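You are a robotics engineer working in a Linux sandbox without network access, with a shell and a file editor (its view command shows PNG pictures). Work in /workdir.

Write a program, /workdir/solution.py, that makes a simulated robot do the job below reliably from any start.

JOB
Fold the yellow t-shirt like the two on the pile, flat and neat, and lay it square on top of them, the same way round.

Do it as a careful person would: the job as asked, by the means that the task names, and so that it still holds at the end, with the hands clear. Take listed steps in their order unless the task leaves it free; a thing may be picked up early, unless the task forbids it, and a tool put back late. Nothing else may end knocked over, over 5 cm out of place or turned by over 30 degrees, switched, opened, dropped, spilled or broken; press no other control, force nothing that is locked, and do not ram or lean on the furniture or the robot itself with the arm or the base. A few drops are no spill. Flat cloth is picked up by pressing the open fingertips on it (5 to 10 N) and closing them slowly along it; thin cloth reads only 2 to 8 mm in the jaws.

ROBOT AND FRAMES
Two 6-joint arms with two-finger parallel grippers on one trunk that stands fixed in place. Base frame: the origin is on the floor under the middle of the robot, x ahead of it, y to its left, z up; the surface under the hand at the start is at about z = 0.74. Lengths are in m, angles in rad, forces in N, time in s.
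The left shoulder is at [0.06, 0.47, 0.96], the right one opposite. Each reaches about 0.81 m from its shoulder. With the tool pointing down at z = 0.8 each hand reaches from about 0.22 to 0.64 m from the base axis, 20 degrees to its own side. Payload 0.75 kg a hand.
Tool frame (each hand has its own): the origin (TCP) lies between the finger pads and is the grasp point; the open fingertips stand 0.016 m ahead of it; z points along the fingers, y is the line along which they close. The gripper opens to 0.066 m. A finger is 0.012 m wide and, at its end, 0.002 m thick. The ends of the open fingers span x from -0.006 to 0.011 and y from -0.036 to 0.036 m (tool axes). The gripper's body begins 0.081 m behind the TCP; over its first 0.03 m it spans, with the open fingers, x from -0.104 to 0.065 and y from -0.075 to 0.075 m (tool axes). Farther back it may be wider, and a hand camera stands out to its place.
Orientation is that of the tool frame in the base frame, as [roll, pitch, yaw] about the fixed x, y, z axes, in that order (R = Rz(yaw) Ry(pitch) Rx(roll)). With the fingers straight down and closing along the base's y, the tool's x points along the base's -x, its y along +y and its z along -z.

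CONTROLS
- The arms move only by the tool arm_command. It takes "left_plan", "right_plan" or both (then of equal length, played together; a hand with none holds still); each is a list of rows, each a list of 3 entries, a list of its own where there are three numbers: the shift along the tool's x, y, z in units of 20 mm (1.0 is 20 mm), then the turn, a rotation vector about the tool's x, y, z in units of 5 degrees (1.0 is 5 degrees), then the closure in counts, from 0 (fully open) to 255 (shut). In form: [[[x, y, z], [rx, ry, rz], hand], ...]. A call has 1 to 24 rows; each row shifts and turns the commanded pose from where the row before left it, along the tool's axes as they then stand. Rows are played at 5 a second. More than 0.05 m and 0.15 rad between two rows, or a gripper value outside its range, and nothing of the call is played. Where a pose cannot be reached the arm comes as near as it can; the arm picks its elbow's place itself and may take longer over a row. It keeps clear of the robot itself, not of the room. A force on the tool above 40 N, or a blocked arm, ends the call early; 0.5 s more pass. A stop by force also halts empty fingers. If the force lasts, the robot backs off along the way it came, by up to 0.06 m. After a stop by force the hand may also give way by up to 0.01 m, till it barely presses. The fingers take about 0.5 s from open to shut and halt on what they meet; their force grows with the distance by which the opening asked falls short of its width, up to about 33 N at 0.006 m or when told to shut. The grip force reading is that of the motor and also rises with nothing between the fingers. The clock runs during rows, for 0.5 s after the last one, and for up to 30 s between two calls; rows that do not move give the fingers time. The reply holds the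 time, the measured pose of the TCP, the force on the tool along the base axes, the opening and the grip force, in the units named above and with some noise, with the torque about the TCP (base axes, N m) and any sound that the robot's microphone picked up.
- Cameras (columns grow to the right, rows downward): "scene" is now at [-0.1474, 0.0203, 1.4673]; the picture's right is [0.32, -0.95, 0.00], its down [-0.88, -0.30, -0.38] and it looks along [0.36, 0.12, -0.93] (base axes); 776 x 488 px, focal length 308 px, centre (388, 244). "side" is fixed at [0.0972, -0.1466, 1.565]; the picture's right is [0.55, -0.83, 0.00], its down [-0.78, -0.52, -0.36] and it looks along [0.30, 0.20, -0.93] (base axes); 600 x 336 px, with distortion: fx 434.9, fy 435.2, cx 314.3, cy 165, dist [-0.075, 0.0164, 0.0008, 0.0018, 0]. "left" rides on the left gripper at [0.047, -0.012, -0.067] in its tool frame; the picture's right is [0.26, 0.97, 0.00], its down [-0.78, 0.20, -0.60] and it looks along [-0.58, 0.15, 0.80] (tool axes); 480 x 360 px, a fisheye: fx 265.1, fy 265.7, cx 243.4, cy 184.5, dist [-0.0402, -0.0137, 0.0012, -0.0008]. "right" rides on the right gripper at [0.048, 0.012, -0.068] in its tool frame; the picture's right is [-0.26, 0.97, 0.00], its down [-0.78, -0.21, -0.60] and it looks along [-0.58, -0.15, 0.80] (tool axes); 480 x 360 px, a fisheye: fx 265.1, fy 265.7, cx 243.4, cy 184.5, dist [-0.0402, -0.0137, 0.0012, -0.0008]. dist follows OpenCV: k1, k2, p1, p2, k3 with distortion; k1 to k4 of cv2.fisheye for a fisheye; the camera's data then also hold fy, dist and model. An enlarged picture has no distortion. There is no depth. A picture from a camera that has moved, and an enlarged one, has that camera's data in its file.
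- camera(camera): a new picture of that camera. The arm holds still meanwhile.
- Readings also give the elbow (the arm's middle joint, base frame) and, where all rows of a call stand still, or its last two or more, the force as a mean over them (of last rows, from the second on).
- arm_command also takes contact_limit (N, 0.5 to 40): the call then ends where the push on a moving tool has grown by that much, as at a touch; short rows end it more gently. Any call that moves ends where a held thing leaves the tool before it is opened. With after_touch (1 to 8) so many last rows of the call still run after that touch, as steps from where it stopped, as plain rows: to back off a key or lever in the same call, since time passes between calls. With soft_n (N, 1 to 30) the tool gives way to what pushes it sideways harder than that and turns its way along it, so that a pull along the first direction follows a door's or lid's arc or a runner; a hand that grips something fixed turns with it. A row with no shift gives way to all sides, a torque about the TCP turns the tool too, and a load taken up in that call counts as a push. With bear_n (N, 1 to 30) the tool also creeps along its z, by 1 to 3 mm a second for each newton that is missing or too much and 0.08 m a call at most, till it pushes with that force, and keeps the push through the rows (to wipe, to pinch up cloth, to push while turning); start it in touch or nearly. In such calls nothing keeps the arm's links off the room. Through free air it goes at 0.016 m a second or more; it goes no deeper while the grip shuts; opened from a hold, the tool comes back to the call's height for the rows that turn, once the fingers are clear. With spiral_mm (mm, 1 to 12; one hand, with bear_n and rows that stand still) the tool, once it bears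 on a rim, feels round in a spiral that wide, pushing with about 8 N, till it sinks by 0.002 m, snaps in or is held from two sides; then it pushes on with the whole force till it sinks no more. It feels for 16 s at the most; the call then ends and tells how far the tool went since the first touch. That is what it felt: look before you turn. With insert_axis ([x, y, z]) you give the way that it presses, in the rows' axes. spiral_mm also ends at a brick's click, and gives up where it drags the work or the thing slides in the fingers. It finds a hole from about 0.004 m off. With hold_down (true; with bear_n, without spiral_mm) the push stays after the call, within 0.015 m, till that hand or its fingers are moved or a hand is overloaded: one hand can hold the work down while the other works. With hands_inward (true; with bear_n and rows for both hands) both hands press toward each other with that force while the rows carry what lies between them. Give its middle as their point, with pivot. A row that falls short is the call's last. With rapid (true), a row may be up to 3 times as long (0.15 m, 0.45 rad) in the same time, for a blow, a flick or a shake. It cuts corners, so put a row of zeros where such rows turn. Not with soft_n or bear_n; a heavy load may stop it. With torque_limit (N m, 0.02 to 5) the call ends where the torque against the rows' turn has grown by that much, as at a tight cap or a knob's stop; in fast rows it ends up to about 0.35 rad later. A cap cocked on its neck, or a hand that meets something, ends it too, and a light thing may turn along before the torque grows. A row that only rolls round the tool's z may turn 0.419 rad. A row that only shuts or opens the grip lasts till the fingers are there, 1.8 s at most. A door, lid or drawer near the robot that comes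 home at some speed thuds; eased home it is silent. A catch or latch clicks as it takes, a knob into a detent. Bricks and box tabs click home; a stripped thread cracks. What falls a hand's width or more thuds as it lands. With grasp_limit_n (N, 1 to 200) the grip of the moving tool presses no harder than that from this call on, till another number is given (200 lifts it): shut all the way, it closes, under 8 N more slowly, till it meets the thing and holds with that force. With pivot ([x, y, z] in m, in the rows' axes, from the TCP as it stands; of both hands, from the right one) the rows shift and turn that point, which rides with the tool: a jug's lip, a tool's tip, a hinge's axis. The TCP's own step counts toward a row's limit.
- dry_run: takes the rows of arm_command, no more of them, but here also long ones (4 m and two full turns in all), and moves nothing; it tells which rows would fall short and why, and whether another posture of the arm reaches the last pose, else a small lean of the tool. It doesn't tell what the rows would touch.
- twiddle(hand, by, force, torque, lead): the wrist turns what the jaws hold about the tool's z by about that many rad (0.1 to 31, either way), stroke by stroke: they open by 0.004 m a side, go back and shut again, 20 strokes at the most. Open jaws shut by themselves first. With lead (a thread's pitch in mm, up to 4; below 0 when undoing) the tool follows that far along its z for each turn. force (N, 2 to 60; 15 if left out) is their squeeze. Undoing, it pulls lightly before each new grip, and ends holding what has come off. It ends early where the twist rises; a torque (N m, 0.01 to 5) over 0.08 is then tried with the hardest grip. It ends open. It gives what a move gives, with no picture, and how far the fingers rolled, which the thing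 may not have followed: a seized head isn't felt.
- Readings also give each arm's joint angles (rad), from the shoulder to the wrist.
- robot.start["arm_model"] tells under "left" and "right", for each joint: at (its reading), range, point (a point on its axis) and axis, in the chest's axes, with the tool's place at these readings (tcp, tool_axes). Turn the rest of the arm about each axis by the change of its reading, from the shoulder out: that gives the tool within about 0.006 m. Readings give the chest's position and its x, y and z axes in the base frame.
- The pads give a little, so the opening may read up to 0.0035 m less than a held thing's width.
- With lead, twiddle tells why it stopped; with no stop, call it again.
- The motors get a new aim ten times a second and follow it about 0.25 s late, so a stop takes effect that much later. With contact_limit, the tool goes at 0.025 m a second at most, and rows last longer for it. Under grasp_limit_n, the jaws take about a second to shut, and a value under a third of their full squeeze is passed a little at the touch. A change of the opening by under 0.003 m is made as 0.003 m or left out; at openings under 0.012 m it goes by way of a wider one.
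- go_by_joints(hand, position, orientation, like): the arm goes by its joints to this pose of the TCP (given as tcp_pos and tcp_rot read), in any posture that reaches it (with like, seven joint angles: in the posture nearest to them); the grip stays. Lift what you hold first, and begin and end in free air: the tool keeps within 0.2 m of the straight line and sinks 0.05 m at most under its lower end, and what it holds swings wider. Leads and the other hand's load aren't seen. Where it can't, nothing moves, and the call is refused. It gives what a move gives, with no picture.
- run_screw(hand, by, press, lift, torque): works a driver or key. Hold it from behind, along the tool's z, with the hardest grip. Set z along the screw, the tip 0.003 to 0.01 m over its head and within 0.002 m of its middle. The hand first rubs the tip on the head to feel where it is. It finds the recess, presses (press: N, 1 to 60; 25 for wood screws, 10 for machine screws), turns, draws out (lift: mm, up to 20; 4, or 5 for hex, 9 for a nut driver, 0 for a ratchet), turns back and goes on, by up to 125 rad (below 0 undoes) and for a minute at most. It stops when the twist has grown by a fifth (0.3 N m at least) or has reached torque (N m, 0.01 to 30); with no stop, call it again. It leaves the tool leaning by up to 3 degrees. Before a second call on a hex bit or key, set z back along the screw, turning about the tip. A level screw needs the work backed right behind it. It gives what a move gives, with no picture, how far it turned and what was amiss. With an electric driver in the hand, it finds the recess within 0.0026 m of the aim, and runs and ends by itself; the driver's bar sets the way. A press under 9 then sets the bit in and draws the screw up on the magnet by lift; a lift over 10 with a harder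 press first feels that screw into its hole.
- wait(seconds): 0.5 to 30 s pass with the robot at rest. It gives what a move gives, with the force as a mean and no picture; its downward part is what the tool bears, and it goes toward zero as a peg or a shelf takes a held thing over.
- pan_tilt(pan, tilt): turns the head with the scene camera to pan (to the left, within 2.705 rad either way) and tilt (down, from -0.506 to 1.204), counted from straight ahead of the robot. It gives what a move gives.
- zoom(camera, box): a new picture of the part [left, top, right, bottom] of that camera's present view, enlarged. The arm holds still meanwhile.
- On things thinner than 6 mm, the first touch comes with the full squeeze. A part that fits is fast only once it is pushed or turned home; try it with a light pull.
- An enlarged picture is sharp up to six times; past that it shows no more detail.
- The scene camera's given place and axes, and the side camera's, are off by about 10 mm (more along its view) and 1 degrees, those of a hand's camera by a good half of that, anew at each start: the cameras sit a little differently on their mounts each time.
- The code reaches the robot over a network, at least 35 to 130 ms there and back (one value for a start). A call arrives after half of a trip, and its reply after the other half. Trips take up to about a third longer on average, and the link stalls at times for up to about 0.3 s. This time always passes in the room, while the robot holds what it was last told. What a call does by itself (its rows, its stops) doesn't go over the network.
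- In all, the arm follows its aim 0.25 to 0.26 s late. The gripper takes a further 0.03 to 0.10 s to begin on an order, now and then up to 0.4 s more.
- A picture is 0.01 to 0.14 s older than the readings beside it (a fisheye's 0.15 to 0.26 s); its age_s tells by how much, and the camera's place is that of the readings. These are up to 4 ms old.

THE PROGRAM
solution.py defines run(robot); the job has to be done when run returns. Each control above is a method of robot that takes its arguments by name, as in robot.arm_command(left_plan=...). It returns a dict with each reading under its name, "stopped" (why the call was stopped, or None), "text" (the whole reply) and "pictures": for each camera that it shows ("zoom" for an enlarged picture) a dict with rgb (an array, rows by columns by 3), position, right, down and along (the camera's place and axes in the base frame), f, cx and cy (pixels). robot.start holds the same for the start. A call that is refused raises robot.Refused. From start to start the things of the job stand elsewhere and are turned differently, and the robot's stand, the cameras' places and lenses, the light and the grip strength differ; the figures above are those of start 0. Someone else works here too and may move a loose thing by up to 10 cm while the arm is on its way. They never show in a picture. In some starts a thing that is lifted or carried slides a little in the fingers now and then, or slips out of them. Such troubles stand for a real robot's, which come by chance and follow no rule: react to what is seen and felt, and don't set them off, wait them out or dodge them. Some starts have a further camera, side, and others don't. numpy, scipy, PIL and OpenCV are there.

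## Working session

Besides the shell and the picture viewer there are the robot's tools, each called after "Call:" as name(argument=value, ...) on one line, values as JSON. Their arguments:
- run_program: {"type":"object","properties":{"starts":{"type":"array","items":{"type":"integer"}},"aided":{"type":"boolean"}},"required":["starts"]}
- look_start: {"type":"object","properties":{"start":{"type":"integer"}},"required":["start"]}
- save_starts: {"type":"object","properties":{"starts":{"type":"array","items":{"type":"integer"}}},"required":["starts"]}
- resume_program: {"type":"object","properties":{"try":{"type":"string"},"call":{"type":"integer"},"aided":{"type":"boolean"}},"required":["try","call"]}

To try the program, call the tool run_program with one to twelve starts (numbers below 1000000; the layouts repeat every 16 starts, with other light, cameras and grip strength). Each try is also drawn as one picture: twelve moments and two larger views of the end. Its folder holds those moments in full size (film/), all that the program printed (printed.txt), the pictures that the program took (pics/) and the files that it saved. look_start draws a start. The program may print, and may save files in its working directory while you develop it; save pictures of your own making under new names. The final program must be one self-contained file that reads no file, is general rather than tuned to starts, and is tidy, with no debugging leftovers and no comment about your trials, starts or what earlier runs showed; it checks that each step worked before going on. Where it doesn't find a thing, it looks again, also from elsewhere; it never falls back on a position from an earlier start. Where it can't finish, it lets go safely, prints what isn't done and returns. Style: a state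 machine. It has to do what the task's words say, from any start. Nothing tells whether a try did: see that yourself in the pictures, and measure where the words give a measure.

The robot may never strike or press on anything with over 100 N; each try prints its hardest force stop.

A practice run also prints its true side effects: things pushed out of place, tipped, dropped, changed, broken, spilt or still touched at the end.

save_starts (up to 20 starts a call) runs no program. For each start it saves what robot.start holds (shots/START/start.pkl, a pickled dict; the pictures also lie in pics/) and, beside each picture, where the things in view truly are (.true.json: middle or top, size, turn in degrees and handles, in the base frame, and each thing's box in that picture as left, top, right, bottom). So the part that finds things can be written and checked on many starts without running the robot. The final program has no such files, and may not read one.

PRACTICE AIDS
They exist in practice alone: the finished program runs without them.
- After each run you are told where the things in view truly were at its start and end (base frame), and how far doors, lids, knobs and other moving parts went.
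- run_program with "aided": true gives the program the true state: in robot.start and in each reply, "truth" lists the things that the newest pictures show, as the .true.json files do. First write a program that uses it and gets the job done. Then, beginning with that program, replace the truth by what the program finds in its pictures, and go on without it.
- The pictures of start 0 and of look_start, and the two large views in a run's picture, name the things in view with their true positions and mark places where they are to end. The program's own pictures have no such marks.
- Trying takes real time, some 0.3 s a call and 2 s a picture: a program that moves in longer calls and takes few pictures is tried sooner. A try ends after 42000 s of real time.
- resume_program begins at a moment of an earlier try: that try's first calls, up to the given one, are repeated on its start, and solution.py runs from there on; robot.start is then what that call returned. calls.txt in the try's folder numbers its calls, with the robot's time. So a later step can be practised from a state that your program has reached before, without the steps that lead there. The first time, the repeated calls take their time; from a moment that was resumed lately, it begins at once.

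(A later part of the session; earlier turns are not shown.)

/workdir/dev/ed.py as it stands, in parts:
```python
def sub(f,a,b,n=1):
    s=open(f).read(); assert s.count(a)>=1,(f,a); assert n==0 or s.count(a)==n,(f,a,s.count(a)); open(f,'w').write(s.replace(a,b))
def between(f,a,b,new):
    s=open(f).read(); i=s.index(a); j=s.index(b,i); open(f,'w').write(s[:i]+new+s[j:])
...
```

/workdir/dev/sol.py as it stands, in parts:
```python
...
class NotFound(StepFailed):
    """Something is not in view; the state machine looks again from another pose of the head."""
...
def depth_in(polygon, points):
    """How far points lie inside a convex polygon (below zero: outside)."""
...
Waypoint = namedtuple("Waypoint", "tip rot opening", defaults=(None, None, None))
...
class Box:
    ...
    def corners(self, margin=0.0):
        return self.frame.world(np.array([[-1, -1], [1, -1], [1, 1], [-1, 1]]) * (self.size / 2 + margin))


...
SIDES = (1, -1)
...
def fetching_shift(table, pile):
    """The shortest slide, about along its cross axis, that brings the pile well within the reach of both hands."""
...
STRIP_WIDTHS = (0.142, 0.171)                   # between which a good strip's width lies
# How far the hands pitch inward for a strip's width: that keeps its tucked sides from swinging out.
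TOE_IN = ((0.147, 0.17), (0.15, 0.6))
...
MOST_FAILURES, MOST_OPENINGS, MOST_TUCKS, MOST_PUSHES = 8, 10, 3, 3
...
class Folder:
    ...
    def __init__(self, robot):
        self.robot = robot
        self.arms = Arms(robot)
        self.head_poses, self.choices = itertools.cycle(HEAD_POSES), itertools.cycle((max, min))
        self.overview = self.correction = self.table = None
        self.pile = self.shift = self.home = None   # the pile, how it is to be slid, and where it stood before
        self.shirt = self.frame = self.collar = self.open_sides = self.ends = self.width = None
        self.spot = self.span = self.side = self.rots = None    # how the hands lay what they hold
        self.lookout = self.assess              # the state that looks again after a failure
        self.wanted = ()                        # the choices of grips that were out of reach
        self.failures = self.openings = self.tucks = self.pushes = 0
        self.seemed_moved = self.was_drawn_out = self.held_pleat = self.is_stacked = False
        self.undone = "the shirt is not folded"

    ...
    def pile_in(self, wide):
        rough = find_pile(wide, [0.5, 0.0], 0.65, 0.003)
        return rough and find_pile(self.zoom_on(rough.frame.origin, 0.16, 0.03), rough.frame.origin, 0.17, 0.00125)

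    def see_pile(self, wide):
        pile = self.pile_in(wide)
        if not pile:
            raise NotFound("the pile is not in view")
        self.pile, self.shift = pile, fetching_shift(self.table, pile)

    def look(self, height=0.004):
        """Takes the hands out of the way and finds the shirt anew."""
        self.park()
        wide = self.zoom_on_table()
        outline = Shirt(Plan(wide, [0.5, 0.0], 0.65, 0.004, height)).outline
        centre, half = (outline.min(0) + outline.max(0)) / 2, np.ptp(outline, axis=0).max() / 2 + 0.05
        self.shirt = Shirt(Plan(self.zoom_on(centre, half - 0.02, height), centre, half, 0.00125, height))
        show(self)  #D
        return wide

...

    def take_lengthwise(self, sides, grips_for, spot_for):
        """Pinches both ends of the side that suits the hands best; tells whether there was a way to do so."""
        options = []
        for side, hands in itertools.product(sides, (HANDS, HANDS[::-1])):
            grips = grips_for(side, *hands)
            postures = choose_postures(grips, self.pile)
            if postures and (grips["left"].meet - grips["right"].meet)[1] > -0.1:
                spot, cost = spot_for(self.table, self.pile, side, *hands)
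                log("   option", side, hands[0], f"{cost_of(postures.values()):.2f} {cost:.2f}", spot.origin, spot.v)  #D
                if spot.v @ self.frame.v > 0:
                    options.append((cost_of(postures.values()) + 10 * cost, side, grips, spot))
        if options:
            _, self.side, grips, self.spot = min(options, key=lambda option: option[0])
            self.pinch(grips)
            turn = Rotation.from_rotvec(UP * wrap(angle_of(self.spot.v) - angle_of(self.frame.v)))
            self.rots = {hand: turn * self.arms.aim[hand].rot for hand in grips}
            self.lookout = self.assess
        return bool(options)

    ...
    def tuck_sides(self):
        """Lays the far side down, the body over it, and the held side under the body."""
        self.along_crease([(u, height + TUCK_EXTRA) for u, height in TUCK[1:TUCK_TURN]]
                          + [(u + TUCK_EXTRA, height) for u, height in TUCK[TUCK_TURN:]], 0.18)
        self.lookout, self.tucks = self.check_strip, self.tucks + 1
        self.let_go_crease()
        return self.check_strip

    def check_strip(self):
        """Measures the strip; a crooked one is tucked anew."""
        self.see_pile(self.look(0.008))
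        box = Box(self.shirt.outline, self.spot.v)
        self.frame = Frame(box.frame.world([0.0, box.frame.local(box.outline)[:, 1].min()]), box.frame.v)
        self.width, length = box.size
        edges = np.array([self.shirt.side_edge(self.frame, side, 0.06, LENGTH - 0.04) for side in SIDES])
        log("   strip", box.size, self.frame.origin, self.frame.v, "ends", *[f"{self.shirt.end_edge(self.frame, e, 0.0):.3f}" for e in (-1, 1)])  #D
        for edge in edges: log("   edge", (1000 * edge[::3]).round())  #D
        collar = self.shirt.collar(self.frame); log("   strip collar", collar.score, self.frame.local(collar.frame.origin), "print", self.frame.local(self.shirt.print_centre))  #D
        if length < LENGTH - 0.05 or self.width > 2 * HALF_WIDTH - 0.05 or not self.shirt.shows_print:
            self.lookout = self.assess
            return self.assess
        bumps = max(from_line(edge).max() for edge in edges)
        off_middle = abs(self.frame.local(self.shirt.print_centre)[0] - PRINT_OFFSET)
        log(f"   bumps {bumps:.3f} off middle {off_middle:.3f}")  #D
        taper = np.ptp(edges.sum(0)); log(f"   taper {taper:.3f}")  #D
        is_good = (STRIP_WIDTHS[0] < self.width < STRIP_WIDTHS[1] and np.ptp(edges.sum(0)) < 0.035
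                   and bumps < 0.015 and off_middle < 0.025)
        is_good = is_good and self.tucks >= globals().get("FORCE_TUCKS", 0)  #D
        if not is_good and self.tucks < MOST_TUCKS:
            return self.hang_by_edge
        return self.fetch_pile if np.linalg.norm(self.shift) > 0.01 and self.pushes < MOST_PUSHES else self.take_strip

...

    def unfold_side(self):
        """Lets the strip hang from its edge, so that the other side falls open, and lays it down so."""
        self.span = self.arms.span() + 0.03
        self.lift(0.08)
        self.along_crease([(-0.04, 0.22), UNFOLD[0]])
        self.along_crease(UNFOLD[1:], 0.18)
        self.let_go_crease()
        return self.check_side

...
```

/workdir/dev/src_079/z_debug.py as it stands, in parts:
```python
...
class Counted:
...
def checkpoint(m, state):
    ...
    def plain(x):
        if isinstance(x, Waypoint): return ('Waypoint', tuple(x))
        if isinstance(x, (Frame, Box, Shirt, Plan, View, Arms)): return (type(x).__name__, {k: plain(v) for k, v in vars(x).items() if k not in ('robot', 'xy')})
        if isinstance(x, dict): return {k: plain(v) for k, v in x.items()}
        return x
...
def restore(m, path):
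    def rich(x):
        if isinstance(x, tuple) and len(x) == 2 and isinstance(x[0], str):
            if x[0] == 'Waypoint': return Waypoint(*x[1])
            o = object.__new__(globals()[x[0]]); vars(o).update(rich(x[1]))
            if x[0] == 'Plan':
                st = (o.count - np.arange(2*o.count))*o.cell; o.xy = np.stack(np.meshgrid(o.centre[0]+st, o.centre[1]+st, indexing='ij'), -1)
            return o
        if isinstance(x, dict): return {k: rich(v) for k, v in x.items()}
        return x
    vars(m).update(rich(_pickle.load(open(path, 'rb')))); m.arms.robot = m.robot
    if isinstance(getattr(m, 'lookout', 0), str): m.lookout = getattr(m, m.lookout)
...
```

```bash
cd /workdir/dev; cat src/c_scene.py src/d_shirt.py; cat x_var.py x_run.py x_par.py x_e.py; cat ed.py build.py seq.sh
```

```text
# ---------------------------------------------------------------- what lies on the table

def colour_logs(rgb, blur=0.8):
    return np.log(cv2.GaussianBlur(rgb.astype(np.float32), (0, 0), blur) + 8).transpose(2, 0, 1)


def disc(radius):
    return cv2.getStructuringElement(cv2.MORPH_ELLIPSE, (2 * int(radius) + 1,) * 2)


def largest_contour(mask):
    contours = cv2.findContours(mask.astype(np.uint8), cv2.RETR_EXTERNAL, cv2.CHAIN_APPROX_NONE)[0]
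    return max(contours, key=cv2.contourArea)[:, 0] if contours else np.zeros((0, 2), np.int32)


def area_of(outline):
    return cv2.contourArea(outline.astype(np.float32)) if len(outline) > 2 else 0.0


def find_table(plan, inside):
    """The corners of the table around a point: each side is the longest straight edge at which light wood ends."""
    _, green, blue = colour_logs(plan.rgb, 1.2)
    fall = np.dstack(np.gradient(3 * green - 2 * blue))
    edge = (np.linalg.norm(fall, axis=-1) > 0.06) & (green > np.percentile(green, 75) - 0.8)
    edge &= ndimage.binary_erosion(plan.rgb.any(-1) & (blue_mask(plan) == 0), disc(4))
    points, facing = plan.xy[edge] - inside, angle_of(fall[edge].T)
    turns, marks = np.radians(np.arange(360)), np.arange(0.05, 1.2, plan.cell)
    votes = [np.histogram(points[np.abs(wrap(facing - turn)) < 0.3] @ heading(turn), marks)[0] for turn in turns]
    votes = ndimage.convolve1d(votes, [1, 2, 2, 1], axis=1)
    first = votes.max(1).reshape(4, 90).sum(0).argmax()
    normals, distances = [], []
    for near in (first + 90 * np.arange(4)[:, None] + np.arange(-3, 4)) % 360:
        best = near[votes[near].max(1).argmax()]
        normals.append(heading(turns[best]))
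        distances.append(marks[votes[best].argmax() + 1 if votes[best].max() * plan.cell > 1.0 else -1])
    return inside + [np.linalg.solve([normals[i - 1], normals[i]], [distances[i - 1], distances[i]]) for i in range(4)]


def yellow_mask(plan):
    """What is yellower than the table around it, which turns yellowish in strong light; gaps in glare are closed."""
    red, green, blue = colour_logs(plan.rgb)
    yellow = 2 * green - red - blue
    small = cv2.resize(yellow, None, fx=plan.cell / 0.008, fy=plan.cell / 0.008, interpolation=cv2.INTER_AREA)
    bare = (small < 0.33) & (small > -0.02)
    for _ in range(3):
        weight = cv2.GaussianBlur(bare.astype(np.float32), (0, 0), 5)
        level = cv2.GaussianBlur(small * bare, (0, 0), 5) / (weight + 1e-3)
        bare &= small < level + 0.1
    excess = yellow - cv2.resize(level, yellow.shape[::-1])
    glare = plan.rgb[..., 1] > 248
    mask = cv2.morphologyEx((excess > np.where(glare, 0.17, 0.27)).astype(np.uint8), cv2.MORPH_OPEN, disc(1))
    return mask | glare & cv2.morphologyEx(mask, cv2.MORPH_CLOSE, disc(0.015 / plan.cell))


def blue_mask(plan):
    red, _, blue = colour_logs(plan.rgb)
    return cv2.morphologyEx((blue - red > 0.12).astype(np.uint8), cv2.MORPH_OPEN, disc(1))


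def resampled(outline, step=0.003):
    """A closed outline with evenly spaced points, running counter-clockwise."""
    if cv2.contourArea(outline.astype(np.float32), oriented=True) < 0:
        outline = outline[::-1]
    closed = ndimage.gaussian_filter1d(outline, 1.0, axis=0, mode="wrap")
    closed = np.vstack([closed, closed[:1]])
    run = np.r_[0, np.cumsum(np.linalg.norm(np.diff(closed, axis=0), axis=1))]
    marks = np.arange(0, run[-1], step)
    return np.stack([np.interp(marks, run, column) for column in closed.T], 1)


def outward_normals(outline, span=3):
    tangent = np.roll(outline, -span, axis=0) - np.roll(outline, span, axis=0)
    return np.stack([tangent[:, 1], -tangent[:, 0]], 1) / (np.linalg.norm(tangent, axis=1)[:, None] + 1e-9)


def true_outline(plan, outline, thickness):
    """A thick thing's outline without what its rounded edge hides behind it in a slanted view."""
    normals = outward_normals(outline, 5)
    slant = ((outline - plan.view.position[:2]) * normals).sum(1) / (plan.view.position[2] - TABLE_Z)
    return outline - normals * (thickness / 2 * (np.hypot(1, slant) - 1))[:, None]


def extent_of(outline, frame):
    """The lowest and the highest (u, v) of an outline, without its small bumps."""
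    return np.percentile(frame.local(outline), [6, 94], axis=0)


class Box:
    """The rectangle that a folded garment fills; its frame lies in the middle."""

    def __init__(self, outline, along):
        turns = angle_of(along) + np.radians(np.arange(-45, 45, 0.5))
        normals = outward_normals(outline, 6)
        bearings = np.arctan2(normals[:, 1], normals[:, 0])
        votes = np.exp(-(wrap(bearings - turns[:, None], np.pi / 2) / 0.15) ** 2).sum(1)
        frame = Frame(outline.mean(0), heading(turns[votes.argmax()]))
        low, high = extent_of(outline, frame)
        self.frame = Frame(frame.world((low + high) / 2), frame.v)
        self.size = high - low
        self.outline = outline

    def corners(self, margin=0.0):
        return self.frame.world(np.array([[-1, -1], [1, -1], [1, 1], [-1, 1]]) * (self.size / 2 + margin))


def find_pile(view, centre, half, cell):
    """The top shirt of the pile; its collar is at the end with cut corners and a seam on top."""
    plan = Plan(view, centre, half, cell, 0.75 * PILE_HEIGHT)
    outline = plan.world(largest_contour(blue_mask(plan)))
    if not 0.022 < area_of(outline) < 0.055:
        return None
    outline = true_outline(plan, resampled(outline), PILE_HEIGHT / 2)
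    box = Box(outline, [1, 0])
    green = colour_logs(plan.rgb, 0.0015 / cell)[1]
    seams = np.abs(cv2.Laplacian(green, -1))
    inner = plan.fill(box.corners(-0.02))
    gaps = cKDTree(outline).query(box.corners())[0]
    gaps = gaps + np.roll(gaps, -1)
    ends = (box.corners() + np.roll(box.corners(), -1, axis=0)) / 2
    lines = np.array([seams[inner & (np.linalg.norm(plan.xy - end, axis=-1) < 0.055)].mean() for end in ends])
    log("   pile ends", 1000 * gaps, lines / lines.mean())  #D
    return Box(outline, box.frame.origin - ends[(gaps * lines).argmax()])
# ---------------------------------------------------------------- the shirt

# Its pattern, in a Frame whose origin lies between the collar's tips.
HALF_WIDTH, LENGTH, ARMPIT = 0.145, 0.385, 0.16
COLLAR_TIP = 0.047
SHOULDER_END = np.array([0.115, 0.04])
SLEEVE_END = np.array([0.2, 0.13])
UPPER_HALF = np.array([[0.0, 0.004], [COLLAR_TIP, -0.002], [0.06, 0.011], [0.14, 0.048], [0.22, 0.097], [0.182, 0.166]])
SLEEVE_AXIS = 0.5
CREASE, HALF_LENGTH = 0.078, 0.19               # the u of the long creases, and the v of the cross fold
HEM_GRIP = 0.12
PRINT_OFFSET = -0.006                           # the u of the print's middle
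SIDES = (1, -1)

Match = namedtuple("Match", "frame score")


def pattern_of(halves):
    """Points along the outline with their outward normals, from each side's lines of corners.

    The lines are given as for the side with positive u, and run from the collar toward the hem.
    """
    points, normals = [], []
    for side, lines in halves.items():
        for line in lines:
            for start, end in zip(line, line[1:]):
                way = np.subtract(end, start)
                count = max(round(np.linalg.norm(way) / 0.008), 1)
                points += [(start + way * (i + 0.5) / count) * [side, 1] for i in range(count)]
                normals += [-left_of(unit(way)) * [side, 1]] * count
    return np.array(points), np.array(normals)


HEM_PATTERN = pattern_of({side: [[(HALF_WIDTH, LENGTH - 0.12), (HALF_WIDTH, LENGTH), (0.0, LENGTH)]] for side in SIDES})
UPPER_PATTERN = pattern_of({side: [UPPER_HALF] for side in SIDES})


def find_print(plan, outline):
    """The blue of the print on the shirt's chest: blue patches that lie within the yellow outline's hull."""
    hull = plan.fill(cv2.convexHull(outline.astype(np.float32))[:, 0])
    inner = cv2.erode(hull.astype(np.uint8), disc(0.006 / plan.cell))
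    labels, count = ndimage.label(blue_mask(plan))
    shares = ndimage.mean(inner, labels, np.arange(1, count + 1)) if count else []
    return np.isin(labels, np.flatnonzero(np.asarray(shares) > 0.5) + 1).astype(np.uint8)


def from_line(values):
    """How far evenly spaced values lie from the straight line that most of them follow."""
    slope, offset = siegelslopes(values)
    return values - offset - slope * np.arange(len(values))


class Shirt:
    """The yellow shirt as one picture shows it."""

    def __init__(self, plan):
        self.plan = plan
        yellow = yellow_mask(plan)
        outline = plan.world(largest_contour(yellow))
        if area_of(outline) < 0.005:
            raise NotFound("the yellow shirt is not in view")
        motif = find_print(plan, outline)
        self.shows_print = motif.sum() * plan.cell ** 2 > 1e-4
        self.print_centre = plan.xy[motif > 0].mean(0) if self.shows_print else np.zeros(2)
        near = cv2.dilate(motif, disc(0.02 / plan.cell))
        outline = plan.world(largest_contour(
            yellow | near & cv2.morphologyEx(yellow | motif, cv2.MORPH_CLOSE, disc(0.02 / plan.cell))))
        self.area = area_of(outline)
        self.mask = plan.fill(outline)
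        self.outline = resampled(outline)
        self.centre = plan.xy[self.mask].mean(0)
        self.distance = plan.cell * (ndimage.distance_transform_edt(~self.mask)
                                     - ndimage.distance_transform_edt(self.mask))

    def _fit(self, pattern, poses, slack):
        """For each pose of a pattern, the share of its points that lie on an edge facing their way."""
        v = np.stack([np.cos(poses[:, 2]), np.sin(poses[:, 2])], -1)[:, None]
        u = v[..., ::-1] * [-1, 1]
        points = poses[:, None, :2] + pattern[0][:, :1] * u + pattern[0][:, 1:] * v
        normals = pattern[1][:, :1] * u + pattern[1][:, 1:] * v
        outer, inner = (self.plan.read(self.distance, points + normals * step) for step in (0.003, -0.003))
        misfit = np.hypot((outer + inner) / 2, 2 * np.minimum(outer - inner - 0.003, 0))
        return np.exp(-(misfit / slack) ** 2).mean(1)

    def match(self, pattern):
        """The frame in which a pattern fits the outline best."""
        middle = pattern[0].mean(0)
        pattern = (pattern[0] - middle, pattern[1])
        normals = outward_normals(self.outline, 8)[::2]
        poses = []
        for point, normal in zip(pattern[0][::3], pattern[1][::3]):
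            angles = np.arctan2(normals[:, 1], normals[:, 0]) - angle_of(normal[::-1])
            v = heading(angles).T
            poses.append(np.column_stack([self.outline[::2] - point[0] * v[:, ::-1] * [-1, 1] - point[1] * v, angles]))
        poses = np.vstack(poses)
        steps = np.stack(np.meshgrid(*[np.arange(-2, 3)] * 3), -1).reshape(-1, 3)
        matches = []
        for pose in poses[np.argsort(-self._fit(pattern, poses, 0.012))[:12]]:
            for size in (0.004, 0.002, 0.0007):
                tried = pose + steps * [size, size, 8 * size]
                shares = self._fit(pattern, tried, 0.008)
                pose = tried[shares.argmax()]
            frame = Frame(pose[:2], heading(pose[2]))
            matches.append(Match(Frame(frame.world(-middle), frame.v), shares.max()))
        return max(matches, key=lambda match: match.score)

    def collar(self, axis):
        """The frame between the collar's two tips, near the top of another frame's axis, and how far they stand out."""
        points = axis.local(self.outline)
        bulge = ((self.outline - (np.roll(self.outline, 6, 0) + np.roll(self.outline, -6, 0)) / 2)
                 * outward_normals(self.outline, 6)).sum(1)
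        aside, down = np.abs(points[:, 0]), points[:, 1]
        near = np.flatnonzero((down < down[aside < 0.07].min() + 0.03) & (aside < 0.1))
        first, second = (a.ravel() for a in np.meshgrid(near, near))
        apart, middle = points[second] - points[first], (points[first] + points[second]) / 2
        fits = (np.abs(apart - [2 * COLLAR_TIP, 0.0]) < [0.017, 0.022]).all(1) & (np.abs(middle[:, 0]) < 0.04)
        scores = fits * np.sqrt(np.maximum(bulge[first], 0) * np.maximum(bulge[second], 0))
        return Match(Frame(axis.world(middle[scores.argmax()]), axis.v), scores.max())

    def side_edge(self, frame, side, low, high):
        """How far out the outline lies on one side, at stations along the shirt."""
        u, v = frame.local(self.outline).T
        return np.array([np.max(side * u[np.abs(v - station) < 0.005], initial=-1.0)
                         for station in np.arange(low, high + 1e-6, 0.01)])

    def end_edge(self, frame, end, u):
        """Where the outline crosses the line u, at the collar's end (-1) or the hem's (1)."""
        across, v = frame.local(self.outline).T
        return end * np.max(end * v[np.abs(across - u) < 0.003], initial=-1.0)

    def far_ends(self):
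        """The two points of a heap that lie farthest apart, the nearer first, each with the way it sticks out.

        On the side away from the camera the outline is that of raised cloth, which truly lies nearer.
        """
        camera = self.plan.view.position
        slant = (self.outline - camera[:2]) / (camera[2] - TABLE_Z)
        facing = (outward_normals(self.outline, 8) * slant).sum(1) / np.linalg.norm(slant, axis=1)
        points = self.outline - slant * (0.028 * np.maximum(facing, 0) ** 1.5)[:, None]
        gaps = np.linalg.norm(points[:, None] - points, axis=-1)
        ends = sorted(np.unravel_index(gaps.argmax(), gaps.shape), key=lambda i: points[i, 0])
        return [(points[i], self.way_out(self.outline[i])) for i in ends]

    def way_out(self, end):
        """The way in which the cloth sticks out at a point of its outline."""
        cloth = self.plan.xy[self.mask]
        return unit(end - cloth[np.linalg.norm(cloth - end, axis=1) < 0.04].mean(0))

    def sleeve_end(self, frame, side):
        """The middle of what lies farthest out along one sleeve."""
        points = frame.local(self.outline)
        extent = points @ [side * np.cos(SLEEVE_AXIS), np.sin(SLEEVE_AXIS)] - (points[:, 1] > ARMPIT + 0.05)
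        return self.tip_by(extent - 3 * np.maximum(HALF_WIDTH + 0.01 - side * points[:, 0], 0))

    def tip_by(self, extent):
        """The middle of the piece of the outline whose points have the greatest extent."""
        near = np.linalg.norm(self.outline - self.outline[extent.argmax()], axis=1) < 0.07
        return self.outline[near & (extent > extent.max() - 0.008)].mean(0)

    def widest_points(self, frame):
        """Where the shirt reaches out farthest to each side."""
        return [self.tip_by(side * frame.local(self.outline)[:, 0]) for side in SIDES]

    def sleeve_ends(self, hem):
        """The ends of both sleeves, found by the hem's frame or else by the pattern of the shirt's top; or none."""
        if hem:
            ends = self.widest_points(hem)
            return ends if np.abs(hem.local(ends)[:, 0]).min() > HALF_WIDTH + 0.021 else []
        frame, score = self.match(UPPER_PATTERN)
        log(f"   upper {score:.2f}")  #D
        return [self.sleeve_end(frame, side) for side in SIDES] if score > 0.6 and self.area > 0.05 else []

    def limb_ends(self):
        """The ends of two narrow parts that stick far out of a heap; or none."""
        extent = self.plan.read(self.plan.cell * ndimage.distance_transform_edt(self.distance > -0.048), self.outline)
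        other = extent * (np.linalg.norm(self.outline - self.tip_by(extent), axis=1) > 0.2)
        return [self.tip_by(extent), self.tip_by(other)] if other.max() > 0.09 and self.area > 0.04 else []

    def neighbouring_corners(self, choose):
        """Of a shirt laid down from a diagonal: the corner that hung lowest, and one end chosen by its distance."""
        ends = [end for end, _ in self.far_ends()]
        right, left = sorted(ends, key=lambda end: end[1])
        aside = (self.outline - right) @ left_of(unit(left - right))
        corner = self.tip_by(aside)
        return [corner, choose(ends, key=lambda end: np.linalg.norm(end - corner))] if aside.max() > 0.07 else []

    def has_moved(self, plan):
        """Whether a newer picture, with the hands in it, shows yellow cloth where there was none."""
        lit = plan.rgb[..., 1] > 0.45 * np.median(self.plan.rgb[self.mask, 1])
        seen = plan.xy[(yellow_mask(plan) > 0) & lit]
        return (self.plan.read(self.distance, seen) > 0.008).sum() * plan.cell ** 2 > 0.0006
LIMIT=230
VARIANTS={n:{'FORCE_TUCKS':2} for n in (231,241)}
_checkpoint=checkpoint
def checkpoint(m,state):
    _checkpoint(m,state)
    t=m.arms.reading['time_s']
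    if t>LIMIT and state.__name__ in ('open_heap','hang_by_ends','hang_by_hem','hang_by_crease') or t>LIMIT+70: raise KeyboardInterrupt
def run(robot):
    globals().update(VARIANTS.get(start_no(),{}))
    try: Folder(Counted(robot)).run()
    except BaseException:
        import traceback; log(traceback.format_exc()[-900:])

def run(robot):
    k=variant(); G=globals()
    try:
        m,s=resumed(robot,'072_start183',95)
        go(m,s,('stretch_crease',),45)
    except Exception:
        import traceback; log(traceback.format_exc())
def sub(f,a,b,n=1):
    s=open(f).read(); assert s.count(a)>=1,(f,a); assert n==0 or s.count(a)==n,(f,a,s.count(a)); open(f,'w').write(s.replace(a,b))
def between(f,a,b,new):
    s=open(f).read(); i=s.index(a); j=s.index(b,i); open(f,'w').write(s[:i]+new+s[j:])
A,B,C,D,P,M=['/workdir/dev/src/'+n+'.py' for n in('a_base','b_camera','c_scene','d_shirt','e_plan','f_machine')]
"""build.py final | dev [extra.py]  -> solution.py ;  lib -> dev/sol.py"""
import sys,glob,re
mode=sys.argv[1]
parts=[open(f).read() for f in sorted(glob.glob('/workdir/dev/src/[a-y]*.py'))]
src='\n\n'.join(parts)
if mode=='final':
    src=''.join(l for l in src.splitlines(True) if not l.rstrip().endswith('#D'))
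else:
    src+='\n\n'+open('/workdir/dev/src/z_debug.py').read()
    for f in sys.argv[2:]: src+='\n\n'+open(f).read()
compile(src,'solution.py','exec')
open('/workdir/dev/sol.py' if mode=='lib' else '/workdir/solution.py','w').write(src)
#!/bin/bash
for d in /workdir/runs/$1_*; do echo -n "${d##*start}: "; grep "^STATE\|FAILED\|   strip \[\|   span\|RETRY" $d/log.txt | sed 's/ t=.*//; s/STATE //; s/ call=/@/; s/   strip \[\([0-9.]*\).*/w\1/; s/   span \(0....\).*/s\1/; s/   FAILED \(.\{0,30\}\).*/!\1!/; s/  *RETRY /R/' | grep -v "^survey\|^choose\|^finish\|^release\|^tuck_s" | uniq | tr '\n' ' '; echo; done
```

```bash
cd /workdir; ls runs | tail -20; grep -h "option" runs/07[4569]*/log.txt | awk '{print $5}' | sort -n | tail -30 | tr '\n' ' '; echo; for d in runs/07[69]_*; do echo $d; grep -A6 "STATE hang_by_edge" $d/log.txt | grep option; done
```

```text
076_start217
076_start219
076_start220
076_start221
076_start222
076_start223
076_start225
077_start10
078_start18
078_start2
078_start21
078_start34
078_start37
078_start5
079_start226
079_start231
079_start238
079_start239
079_start240
079_start241
0.02 0.02 0.02 0.02 0.02 0.02 0.02 0.02 0.02 0.02 0.02 0.02 0.02 0.02 0.02 0.02 0.02 0.04 0.06 0.08 0.11 0.11 0.12 0.13 0.16 0.18 0.22 0.33 0.36 0.38 
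runs/076_start212
   option 1 left 0.61 0.02 [0.7  0.14] [-0.966 -0.259]
   option -1 left 0.63 0.02 [0.67 0.26] [-0.966 -0.259]
runs/076_start213
   option 1 left 0.62 0.02 [0.7  0.14] [-0.966 -0.259]
   option -1 left 0.47 0.02 [0.67 0.26] [-0.966 -0.259]
runs/076_start214
   option 1 left 0.68 0.02 [0.7  0.18] [-0.94  -0.342]
   option -1 left 0.64 0.02 [0.67 0.26] [-0.966 -0.259]
runs/076_start215
   option -1 left 0.66 0.16 [0.68 0.12] [-1.  0.]
runs/076_start216
   option 1 left 0.63 0.04 [0.69 0.28] [-0.819 -0.574]
   option -1 left 0.47 0.02 [0.67 0.26] [-0.966 -0.259]
runs/076_start217
   option 1 left 0.61 0.02 [0.7  0.14] [-0.966 -0.259]
   option -1 left 0.54 0.02 [0.67 0.23] [-0.985 -0.174]
runs/076_start219
runs/076_start220
   option 1 left 0.92 0.02 [0.7  0.14] [-0.966 -0.259]
   option -1 left 0.46 0.02 [0.67 0.26] [-0.966 -0.259]
runs/076_start221
   option 1 left 0.67 0.02 [0.7  0.14] [-0.966 -0.259]
   option 1 right 1.26 0.12 [ 0.58 -0.16] [-0.819  0.574]
   option -1 left 0.72 0.02 [0.67 0.26] [-0.966 -0.259]
   option 1 right 1.36 0.13 [ 0.58 -0.16] [-0.819  0.574]
   option -1 left 0.45 0.02 [0.67 0.26] [-0.966 -0.259]
runs/076_start222
   option 1 left 0.61 0.02 [0.7  0.14] [-0.966 -0.259]
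   option -1 left 0.47 0.02 [0.67 0.26] [-0.966 -0.259]
runs/076_start223
runs/076_start225
   option 1 right 1.37 0.33 [ 0.68 -0.07] [-0.985 -0.174]
   option -1 left 0.48 0.02 [0.67 0.22] [-0.985 -0.174]
runs/079_start226
runs/079_start231
   option 1 right 1.61 0.02 [ 0.67 -0.26] [-0.966  0.259]
   option -1 left 0.52 0.18 [0.68 0.12] [-1.  0.]
   option 1 right 0.35 0.22 [ 0.66 -0.3 ] [-0.985  0.174]
runs/079_start238
runs/079_start239
runs/079_start240
runs/079_start241
   option -1 left 0.52 0.02 [0.67 0.22] [-0.985 -0.174]
```

```bash
cd /workdir; dev/seq.sh 079; grep -v "^  \. " runs/079_start231/log.txt | cut -c1-200 | sed -n 1,140p
```

```text
226: assess@10 open_heap@14 spread@20 s0.387 lay_open@28 assess@30 hang_by_crease@34 stretch_crease@40 s0.337 check_strip@50 w0.156 take_strip@54 lay_on_pile@60 flatten@70 check_pile@77 
231: assess@8 open_heap@12 spread@19 s0.387 lay_open@27 assess@29 hang_by_crease@33 R['right'] stretch_crease@45 s0.320 check_strip@54 w0.178 hang_by_edge@58 R['left'] unfold_side@70 check_side@74 hang_by_crease@78 stretch_crease@84 s0.345 check_strip@96 w0.171 fetch_pile@100 check_strip@103 w0.171 hang_by_edge@107 unfold_side@114 !the left hand would touch the ! recover@117 assess@121 !the pile is not in view ! recover@124 !the pile is not in view ! recover@132 !the pile is not in view ! recover@140 !the pile is not in view ! recover@148 !the pile is not in view ! recover@156 !the pile is not in view ! recover@164 !the pile is not in view ! recover@172 return_pile@176 !the pile is not in view ! recover@182 
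238: assess@8 open_heap@12 !the shirt lies out of reach ! slide_shirt@12 !Can't pickle <class '<run_path! recover@12 !Can't pickle <class '<run_path! recover@12 !Can't pickle <class '<run_path! recover@12 !Can't pickle <class '<run_path! recover@12 !Can't pickle <class '<run_path! recover@12 !Can't pickle <class '<run_path! 
239: assess@8 open_heap@12 spread@18 s0.389 lay_open@26 assess@28 hang_by_crease@32 stretch_crease@38 s0.333 check_strip@48 w0.157 take_strip@52 lay_on_pile@58 flatten@68 check_pile@77 
240: assess@8 open_heap@12 !the shirt lies out of reach ! slide_shirt@12 !Can't pickle <class '<run_path! recover@12 !Can't pickle <class '<run_path! recover@12 !Can't pickle <class '<run_path! recover@12 !Can't pickle <class '<run_path! recover@12 !Can't pickle <class '<run_path! recover@12 !Can't pickle <class '<run_path! 
241: assess@8 open_heap@12 spread@18 s0.387 lay_open@26 assess@28 hang_by_crease@32 stretch_crease@38 s0.349 check_strip@49 w0.168 hang_by_edge@53 R['left', 'right'] unfold_side@72 check_side@76 hang_by_crease@80 R['left'] stretch_crease@92 s0.356 check_strip@103 w0.17 fetch_pile@107 check_strip@110 w0.17 take_strip@114 R['left'] lay_on_pile@123 flatten@133 check_pile@142 return_pile@145 
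STATE survey call=0 t=0.0 real=0
   pile ends [28.752 32.012 37.361 34.102] [0.811 0.805 1.598 0.786]
   camera 4 [-0.005  0.006 -0.005 -0.005  0.008  0.016  0.006 -0.001 -0.005 -0.   ] cost 4.3 worst 2.5 mm
STATE assess call=8 t=9.4 real=10
   pile ends [28.15  32.452 37.949 33.647] [0.718 0.832 1.648 0.802]
   pile ends [28.434 32.939 38.382 33.877] [0.718 0.817 1.696 0.769]
   hem 0.44 area 0.030 print False frame [0.326 0.106] [ 0.1   -0.995]
STATE choose_opening call=12 t=12.8 real=16
   upper 0.33
STATE open_heap call=12 t=12.8 real=16
   pinch left meet [ 0.34  -0.096] place [ 0.335 -0.098] cost 0.04 fingers [ 0.195 -0.53  -0.825] y [ 0.939  0.345 -0.   ] right meet [ 0.469 -0.262] place [ 0.475 -0.263] cost 0.35 fingers [ 0.073  0
   roll left -0.1 T[0.33, 0.12, -0.08] right -0.5 T[-0.18, 0.38, 0.14]
   depth left 0.0110
   depth right 0.0060
   TEXT ['time_s: 21.6', 'stops so far: 1, the hardest at 42 N', 'stopped in row 6 (right hand): the force on the tool passed its limit at 42 N (the readings are from after the stop); the commanded po
STATE spread call=19 t=23.0 real=138
   spot [0.53 0.  ] [1. 0.]
   span 0.3873349972644298 0.39
STATE lay_open call=27 t=30.5 real=231
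STATE assess call=29 t=35.9 real=291
   pile ends [28.408 32.201 37.87  34.077] [0.697 0.863 1.658 0.782]
   pile ends [28.263 33.357 38.554 33.46 ] [0.742 0.823 1.706 0.729]
   hem 0.88 area 0.093 print True frame [0.713 0.012] [-1.     0.016]
   collar 0.0095 at [0.004 0.072] [-1.     0.016]
STATE hang_by_crease call=33 t=38.7 real=295
   option 1 right 1.09 0.06 [ 0.64 -0.05] [-0.906  0.423]
   option -1 left 0.98 0.00 [0.65 0.06] [-1.  0.]
   pinch left meet [0.585 0.088] place [0.584 0.082] cost 0.29 fingers [ 0.475 -0.067 -0.878] y [0.14 0.99 0.  ] right meet [0.351 0.095] place [0.353 0.089] cost 0.69 fingers [ 0.549  0.131 -0.825] y
   roll left 0.3 T[0.2, 0.23, 0.17] right 0.5 T[0.0, 0.12, -0.1]
   depth left 0.0110
   depth right 0.0110
   RETRY ['right']
   roll right -2.8 T[-0.23, 0.03, -0.16]
   depth right 0.0110
STATE stretch_crease call=45 t=57.4 real=462
   span 0.320150467610895 asked 0.339
STATE tuck_sides call=52 t=64.8 real=551
STATE check_strip call=54 t=71.5 real=632
   pile ends [28.496 32.201 37.918 34.213] [0.748 0.801 1.618 0.834]
   pile ends [28.222 33.345 38.519 33.396] [0.722 0.81  1.705 0.764]
   strip [0.178 0.365] [0.645 0.058] [-1.    -0.026] ends 0.016 0.375
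   edge [91. 92. 89. 87. 85. 84. 83. 84. 84. 83.]
   edge [86. 89. 91. 89. 88. 84. 80. 78. 76. 74.]
   strip collar 0.01029649510974658 [0.006 0.001] print [-0.015  0.095]
   bumps 0.003 off middle 0.009
   taper 0.025
STATE hang_by_edge call=58 t=75.5 real=637
   option 1 right 1.61 0.02 [ 0.67 -0.26] [-0.966  0.259]
   option -1 left 0.52 0.18 [0.68 0.12] [-1.  0.]
   pinch right meet [ 0.603 -0.006] place [ 0.603 -0.006] cost 1.51 fingers [ 0.524  0.375 -0.765] y [-0.583  0.813  0.   ] left meet [ 0.306 -0.009] place [ 0.306 -0.009] cost 0.10 fingers [ 0.102 -0
   roll right -0.4 T[-0.05, 0.3, -0.03] left -0.1 T[0.32, 0.11, -0.06]
   depth right 0.0110
   depth left 0.0110
   RETRY ['left']
   roll left -3.2 T[0.26, 0.16, 0.03]
   depth left 0.0110
STATE unfold_side call=70 t=95.8 real=869
STATE check_side call=74 t=106.6 real=971
   pile ends [28.496 32.201 37.917 34.213] [0.724 0.845 1.636 0.795]
   pile ends [27.638 32.88  38.736 33.494] [0.734 0.798 1.723 0.745]
   side [90. 90. 90. 90. 90. 90. 90. 90. 89. 89. 88. 88. 87.] collar 0.011057155712924554 [-0.    -0.001] area 0.08846015750365356
STATE hang_by_crease call=78 t=111.2 real=976
   option -1 right 0.80 0.08 [ 0.63 -0.07] [-0.866  0.5  ]
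   pinch right meet [ 0.637 -0.158] place [ 0.637 -0.164] cost 0.42 fingers [ 0.563 -0.048 -0.825] y [0.084 0.996 0.   ] left meet [ 0.331 -0.093] place [ 0.329 -0.098] cost 0.38 fingers [ 0.453 -0.15
   roll right 0.3 T[-0.04, 0.2, -0.17] left 0.1 T[0.2, 0.14, 0.16]
   depth right 0.0110
   depth left 0.0110
STATE stretch_crease call=84 t=121.2 real=1026
   span 0.3458415250501346 asked 0.36700000000000005
STATE tuck_sides call=93 t=135.3 real=1173
STATE check_strip call=96 t=143.9 real=1308
   pile ends [28.408 32.201 37.87  34.077] [0.763 0.83  1.573 0.834]
   pile ends [28.274 33.362 38.554 33.466] [0.71  0.831 1.705 0.754]
   strip [0.171 0.37 ] [ 0.609 -0.038] [-0.917  0.399] ends 0.014 0.383
   edge [77. 82. 84. 85. 86. 86. 85. 84. 84. 84.]
   edge [81. 79. 79. 78. 78. 78. 79. 79. 84. 90.]
   strip collar 0.010893957583403705 [0.002 0.002] print [-0.014  0.107]
   bumps 0.013 off middle 0.008
   taper 0.018
STATE fetch_pile call=100 t=148.2 real=1314
STATE check_strip call=103 t=159.0 real=1329
   pile ends [30.238 32.97  36.178 33.446] [0.768 0.809 1.673 0.75 ]
   pile ends [28.036 32.751 37.612 32.896] [0.762 0.802 1.706 0.73 ]
   strip [0.171 0.37 ] [ 0.609 -0.038] [-0.917  0.399] ends 0.014 0.382
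   edge [78. 81. 84. 86. 86. 86. 85. 84. 84. 85.]
   edge [81. 79. 79. 78. 78. 78. 78. 79. 84. 90.]
   strip collar 0.010744561796818852 [0.002 0.002] print [-0.014  0.107]
   bumps 0.013 off middle 0.008
   taper 0.017
STATE hang_by_edge call=107 t=160.9 real=1333
   option 1 right 0.35 0.22 [ 0.66 -0.3 ] [-0.985  0.174]
   pinch right meet [ 0.55  -0.067] place [ 0.55  -0.067] cost 0.11 fingers [ 0.198  0.219 -0.955] y [-0.742  0.671 -0.   ] left meet [0.268 0.046] place [0.268 0.046] cost 0.24 fingers [-0.033 -0.388
   roll right -0.8 T[-0.09, 0.39, 0.06] left 3.6 T[0.18, 0.2, -0.18]
   depth right 0.0110
   depth left 0.0110
   TEXT ['time_s: 175.8', 'stops so far: 1, the hardest at 42 N', 'stopped in row 7 (right hand): the held thing left the tool; the commanded pose is now the measured one']
STATE unfold_side call=114 t=177.2 real=1653
   FAILED the left hand would touch the robot's deck 
STATE recover call=117 t=186.8 real=1885
STATE release call=117 t=186.8 real=1885
   by joints left [ 0.001  0.    -0.002] None [-0.506, -0.717, 0.0, 2.321, 0.283, 1.44, -1.23]
   by joints right [ 0.001 -0.001 -0.001] None [-0.468, -0.682, 0.0, 2.302, 0.276, 1.412, -1.199]
STATE assess call=121 t=195.3 real=1964
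   FAILED the pile is not in view 
STATE recover call=124 t=196.3 real=1966
STATE release call=124 t=196.3 real=1966
   by joints left [-0.     0.001 -0.001] None [-0.513, -0.716, 0.0, 2.318, 0.284, 1.449, -1.237]
   by joints right [-0.    -0.    -0.001] None [-0.471, -0.682, 0.0, 2.302, 0.279, 1.421, -1.203]
STATE survey call=128 t=200.7 real=1970
   FAILED the pile is not in view 
STATE recover call=132 t=203.0 real=1973
STATE release call=132 t=203.0 real=1973
   by joints left [-0.001  0.    -0.001] None [-0.51, -0.717, 0.0, 2.318, 0.281, 1.452, -1.234]
   by joints right [-0.    -0.001 -0.001] None [-0.473, -0.684, 0.0, 2.302, 0.279, 1.419, -1.204]
STATE survey call=136 t=207.8 real=1977
   FAILED the pile is not in view 
STATE recover call=140 t=210.2 real=1980
STATE release call=140 t=210.2 real=1980
   by joints left [-0.     0.    -0.001] None [-0.506, -0.717, 0.0, 2.318, 0.278, 1.449, -1.223]
   by joints right [-0.    -0.001 -0.001] None [-0.478, -0.681, 0.0, 2.3, 0.283, 1.422, -1.208]
STATE survey call=144 t=215.0 real=1984
   FAILED the pile is not in view 
STATE recover call=148 t=217.6 real=1987
STATE release call=148 t=217.6 real=1987
   by joints left [-0.     0.    -0.001] None [-0.506, -0.716, 0.0, 2.318, 0.279, 1.449, -1.225]
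   by joints right [-0.    -0.    -0.001] None [-0.473, -0.684, 0.0, 2.302, 0.281, 1.419, -1.203]
STATE survey call=152 t=222.3 real=1991
   FAILED the pile is not in view 
STATE recover call=156 t=224.8 real=1994
STATE release call=156 t=224.8 real=1994
   by joints left [-0.     0.    -0.001] None [-0.511, -0.717, 0.0, 2.32, 0.283, 1.449, -1.234]
   by joints right [-0.001 -0.001 -0.001] None [-0.476, -0.679, 0.0, 2.3, 0.279, 1.422, -1.206]
STATE survey call=160 t=229.6 real=1998
   FAILED the pile is not in view 
STATE recover call=164 t=231.9 real=2001
STATE release call=164 t=231.9 real=2001
   by joints left [-0.001 -0.    -0.001] None [-0.508, -0.716, 0.0, 2.32, 0.281, 1.449, -1.23]
   by joints right [ 0.    -0.001 -0.001] None [-0.469, -0.682, 0.0, 2.302, 0.278, 1.417, -1.197]
STATE survey call=168 t=236.7 real=2005
   FAILED the pile is not in view 
```

```bash
cd /workdir/dev; cat > e7.py <<'EOF'
from ed import *
Z='/workdir/dev/src/z_debug.py'
sub(Z,"""        if isinstance(x, Waypoint): return ('Waypoint', tuple(x))
""","""        if isinstance(x, (Waypoint, Grip)): return (type(x).__name__, tuple(x))
        if type(x) is tuple: return tuple(map(plain, x))
""")
sub(Z,"""            if x[0] == 'Waypoint': return Waypoint(*x[1])
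""","""            if x[0] in ('Waypoint', 'Grip'): return globals()[x[0]](*x[1])
""")
sub(Z,"""        if isinstance(x, dict): return {k: rich(v) for k, v in x.items()}
""","""        if isinstance(x, dict): return {k: rich(v) for k, v in x.items()}
        if type(x) is tuple: return tuple(map(rich, x))
""")
between(M,"    def see_pile(self, wide):","    def look(self",'''    def see_pile(self, wide):
        """Finds the pile anew, unless the shirt hides a part of it where it was last seen."""
        pile = self.pile_in(wide)
        if self.pile and depth_in(self.pile.corners(), self.shirt.outline).max() > 0:
            pile = pile if pile and (self.pile.size - pile.size).max() < 0.01 else self.pile
        if not pile:
            raise NotFound("the pile is not in view")
        self.pile, self.shift = pile, fetching_shift(self.table, pile)

''')
sub(M,"self.seemed_moved = self.was_drawn_out = self.held_pleat = self.is_stacked = False","self.seemed_moved = self.was_drawn_out = self.held_pleat = self.may_retuck = self.is_stacked = False")
sub(M,"""        self.lookout, self.tucks = self.check_strip, self.tucks + 1
""","""        self.lookout, self.tucks = self.check_strip, self.tucks + 1
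        self.may_retuck = self.tucks < MOST_TUCKS
""")
between(M,"        is_good = (STRIP_WIDTHS[0]","    def unfold_side",'''        widest = STRIP_WIDTHS[1] + (RETUCKED_WIDER if self.tucks > 1 else 0.0)
        is_good = (STRIP_WIDTHS[0] < self.width < widest and np.ptp(edges.sum(0)) < 0.035
                   and bumps < 0.015 and off_middle < 0.025)
        is_good = is_good and self.tucks >= globals().get("FORCE_TUCKS", 0)  #D
        if self.may_retuck and not is_good:
            return self.hang_by_edge
        self.may_retuck = False
        return self.fetch_pile if np.linalg.norm(self.shift) > 0.01 and self.pushes < MOST_PUSHES else self.take_strip

    def hang_by_edge(self):
        """Takes a crooked strip at both ends of one long edge; where it cannot, the strip stays as it is."""
        if self.take_lengthwise(SIDES, self.edge_grips, unfolding_spot, 0.15):
            return self.unfold_side
        self.may_retuck = False
        return self.check_strip

''')
sub(M,"def take_lengthwise(self, sides, grips_for, spot_for):","def take_lengthwise(self, sides, grips_for, spot_for, worst_spot=np.inf):")
sub(M,"if spot.v @ self.frame.v > 0:","if spot.v @ self.frame.v > 0 and cost < worst_spot:")
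sub(M,"""# How far the hands pitch inward""","""RETUCKED_WIDER = 0.005                          # so much wider may a strip be that has been tucked again
# How far the hands pitch inward""")
EOF
PYTHONPATH=. python3 e7.py && cat > x_var.py <<'EOF'
LIMIT=260
VARIANTS={}
EOF
python3 build.py lib x_par.py && timeout 500 python3 mock.py 0 14 2>&1 | tail -20; python3 build.py dev x_par.py x_var.py x_run.py
```

```text
open_heap failed: the shirt lies out of reach
  slide [-0.025  0.043]
The shirt lies folded on the pile.
0 t=142 reach 0.0001 gap -0.001 assess choose open_h spread lay_op assess hang_b stretc tuck_s check_ take_s lay_on flatte check_ finish {('pile', 'open_heap', 'right'): np.float64(0.004)} [0.65 0.11] [-1.  0.]
open_heap failed: the shirt lies out of reach
  slide [-0.04   0.069]
The shirt lies folded on the pile.
14 t=143 reach 0.0001 gap -0.001 assess choose open_h spread lay_op assess hang_b stretc tuck_s check_ take_s lay_on flatte check_ finish {} [0.65 0.11] [-1.  0.]
```

Call:
run_program(starts=[254,256,270,272])

```text
start 254: the program ran to its end; ended at 121 s after 88 calls; force stops 1, the hardest at 53 N; side effects: none; picture: runs/080_start254/film.png
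truly, at the start (base frame, m): yellow t-shirt middle [0.432, -0.044, 0.763], its own corners (two of the hem, then the upper outer ends) [[0.341, -0.05, 0.742], [0.401, -0.119, 0.755], [0.471, -0.138, 0.753], [0.413, 0.062, 0.741]], the middle of its top edge [0.532, -0.095, 0.755], 23% lying open; folded blue t-shirt middle [0.449, -0.237, 0.77], turned -83.0 degrees; folded red t-shirt middle [0.454, -0.228, 0.75], turned -85.0 degrees
truly, at the end (base frame, m): yellow t-shirt middle [0.444, -0.23, 0.796], its own corners (two of the hem, then the upper outer ends) [[0.514, -0.182, 0.797], [0.522, -0.256, 0.79], [0.479, -0.175, 0.807], [0.488, -0.245, 0.8]], the middle of its top edge [0.539, -0.216, 0.782], 28% lying open; folded blue t-shirt middle [0.449, -0.237, 0.77], turned -83.0 degrees; folded red t-shirt middle [0.454, -0.228, 0.75], turned -85.0 degrees
open_heap failed: the shirt lies out of reach
The shirt lies folded on the pile.

start 256: the program ran to its end; ended at 126 s after 91 calls; force stops 0; side effects: none; picture: runs/080_start256/film.png
truly, at the start (base frame, m): yellow t-shirt middle [0.369, -0.062, 0.763], its own corners (two of the hem, then the upper outer ends) [[0.282, -0.093, 0.742], [0.359, -0.142, 0.755], [0.434, -0.143, 0.752], [0.322, 0.035, 0.741]], the middle of its top edge [0.479, -0.083, 0.755], 24% lying open; folded blue t-shirt middle [0.355, -0.246, 0.77], turned -97.0 degrees; folded red t-shirt middle [0.36, -0.241, 0.75], turned -100.0 degrees
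truly, at the end (base frame, m): yellow t-shirt middle [0.35, -0.251, 0.796], its own corners (two of the hem, then the upper outer ends) [[0.447, -0.218, 0.794], [0.419, -0.328, 0.783], [0.414, -0.234, 0.804], [0.371, -0.277, 0.793]], the middle of its top edge [0.437, -0.269, 0.782], 27% lying open; folded blue t-shirt middle [0.355, -0.246, 0.77], turned -97.0 degrees; folded red t-shirt middle [0.36, -0.241, 0.75], turned -100.0 degrees
open_heap failed: the shirt lies out of reach
The shirt lies folded on the pile.

start 270: the program ran to its end; ended at 123 s after 89 calls; force stops 0; side effects: none; picture: runs/080_start270/film.png
truly, at the start (base frame, m): yellow t-shirt middle [0.432, -0.044, 0.763], its own corners (two of the hem, then the upper outer ends) [[0.341, -0.05, 0.742], [0.401, -0.119, 0.755], [0.471, -0.138, 0.753], [0.413, 0.062, 0.741]], the middle of its top edge [0.532, -0.094, 0.755], 23% lying open; folded blue t-shirt middle [0.449, -0.237, 0.77], turned -83.0 degrees; folded red t-shirt middle [0.455, -0.228, 0.75], turned -85.0 degrees
truly, at the end (base frame, m): yellow t-shirt middle [0.446, -0.234, 0.796], its own corners (two of the hem, then the upper outer ends) [[0.514, -0.186, 0.786], [0.522, -0.27, 0.792], [0.487, -0.186, 0.808], [0.497, -0.228, 0.787]], the middle of its top edge [0.547, -0.238, 0.782], 28% lying open; folded blue t-shirt middle [0.449, -0.237, 0.77], turned -83.0 degrees; folded red t-shirt middle [0.455, -0.228, 0.75], turned -85.0 degrees
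open_heap failed: the shirt lies out of reach
The shirt lies folded on the pile.

start 272: the program ran to its end; ended at 127 s after 93 calls; force stops 0; side effects: none; picture: runs/080_start272/film.png
truly, at the start (base frame, m): yellow t-shirt middle [0.369, -0.062, 0.763], its own corners (two of the hem, then the upper outer ends) [[0.282, -0.093, 0.742], [0.359, -0.142, 0.755], [0.434, -0.143, 0.752], [0.322, 0.035, 0.741]], the middle of its top edge [0.479, -0.083, 0.755], 24% lying open; folded blue t-shirt middle [0.355, -0.246, 0.77], turned -97.0 degrees; folded red t-shirt middle [0.36, -0.241, 0.75], turned -100.0 degrees
truly, at the end (base frame, m): yellow t-shirt middle [0.357, -0.244, 0.794], its own corners (two of the hem, then the upper outer ends) [[0.424, -0.15, 0.768], [0.418, -0.303, 0.791], [0.408, -0.253, 0.797], [0.41, -0.264, 0.786]], the middle of its top edge [0.453, -0.263, 0.779], 30% lying open; folded blue t-shirt middle [0.355, -0.246, 0.77], turned -97.0 degrees; folded red t-shirt middle [0.36, -0.241, 0.75], turned -100.0 degrees
open_heap failed: the shirt lies out of reach
The shirt lies folded on the pile.
```

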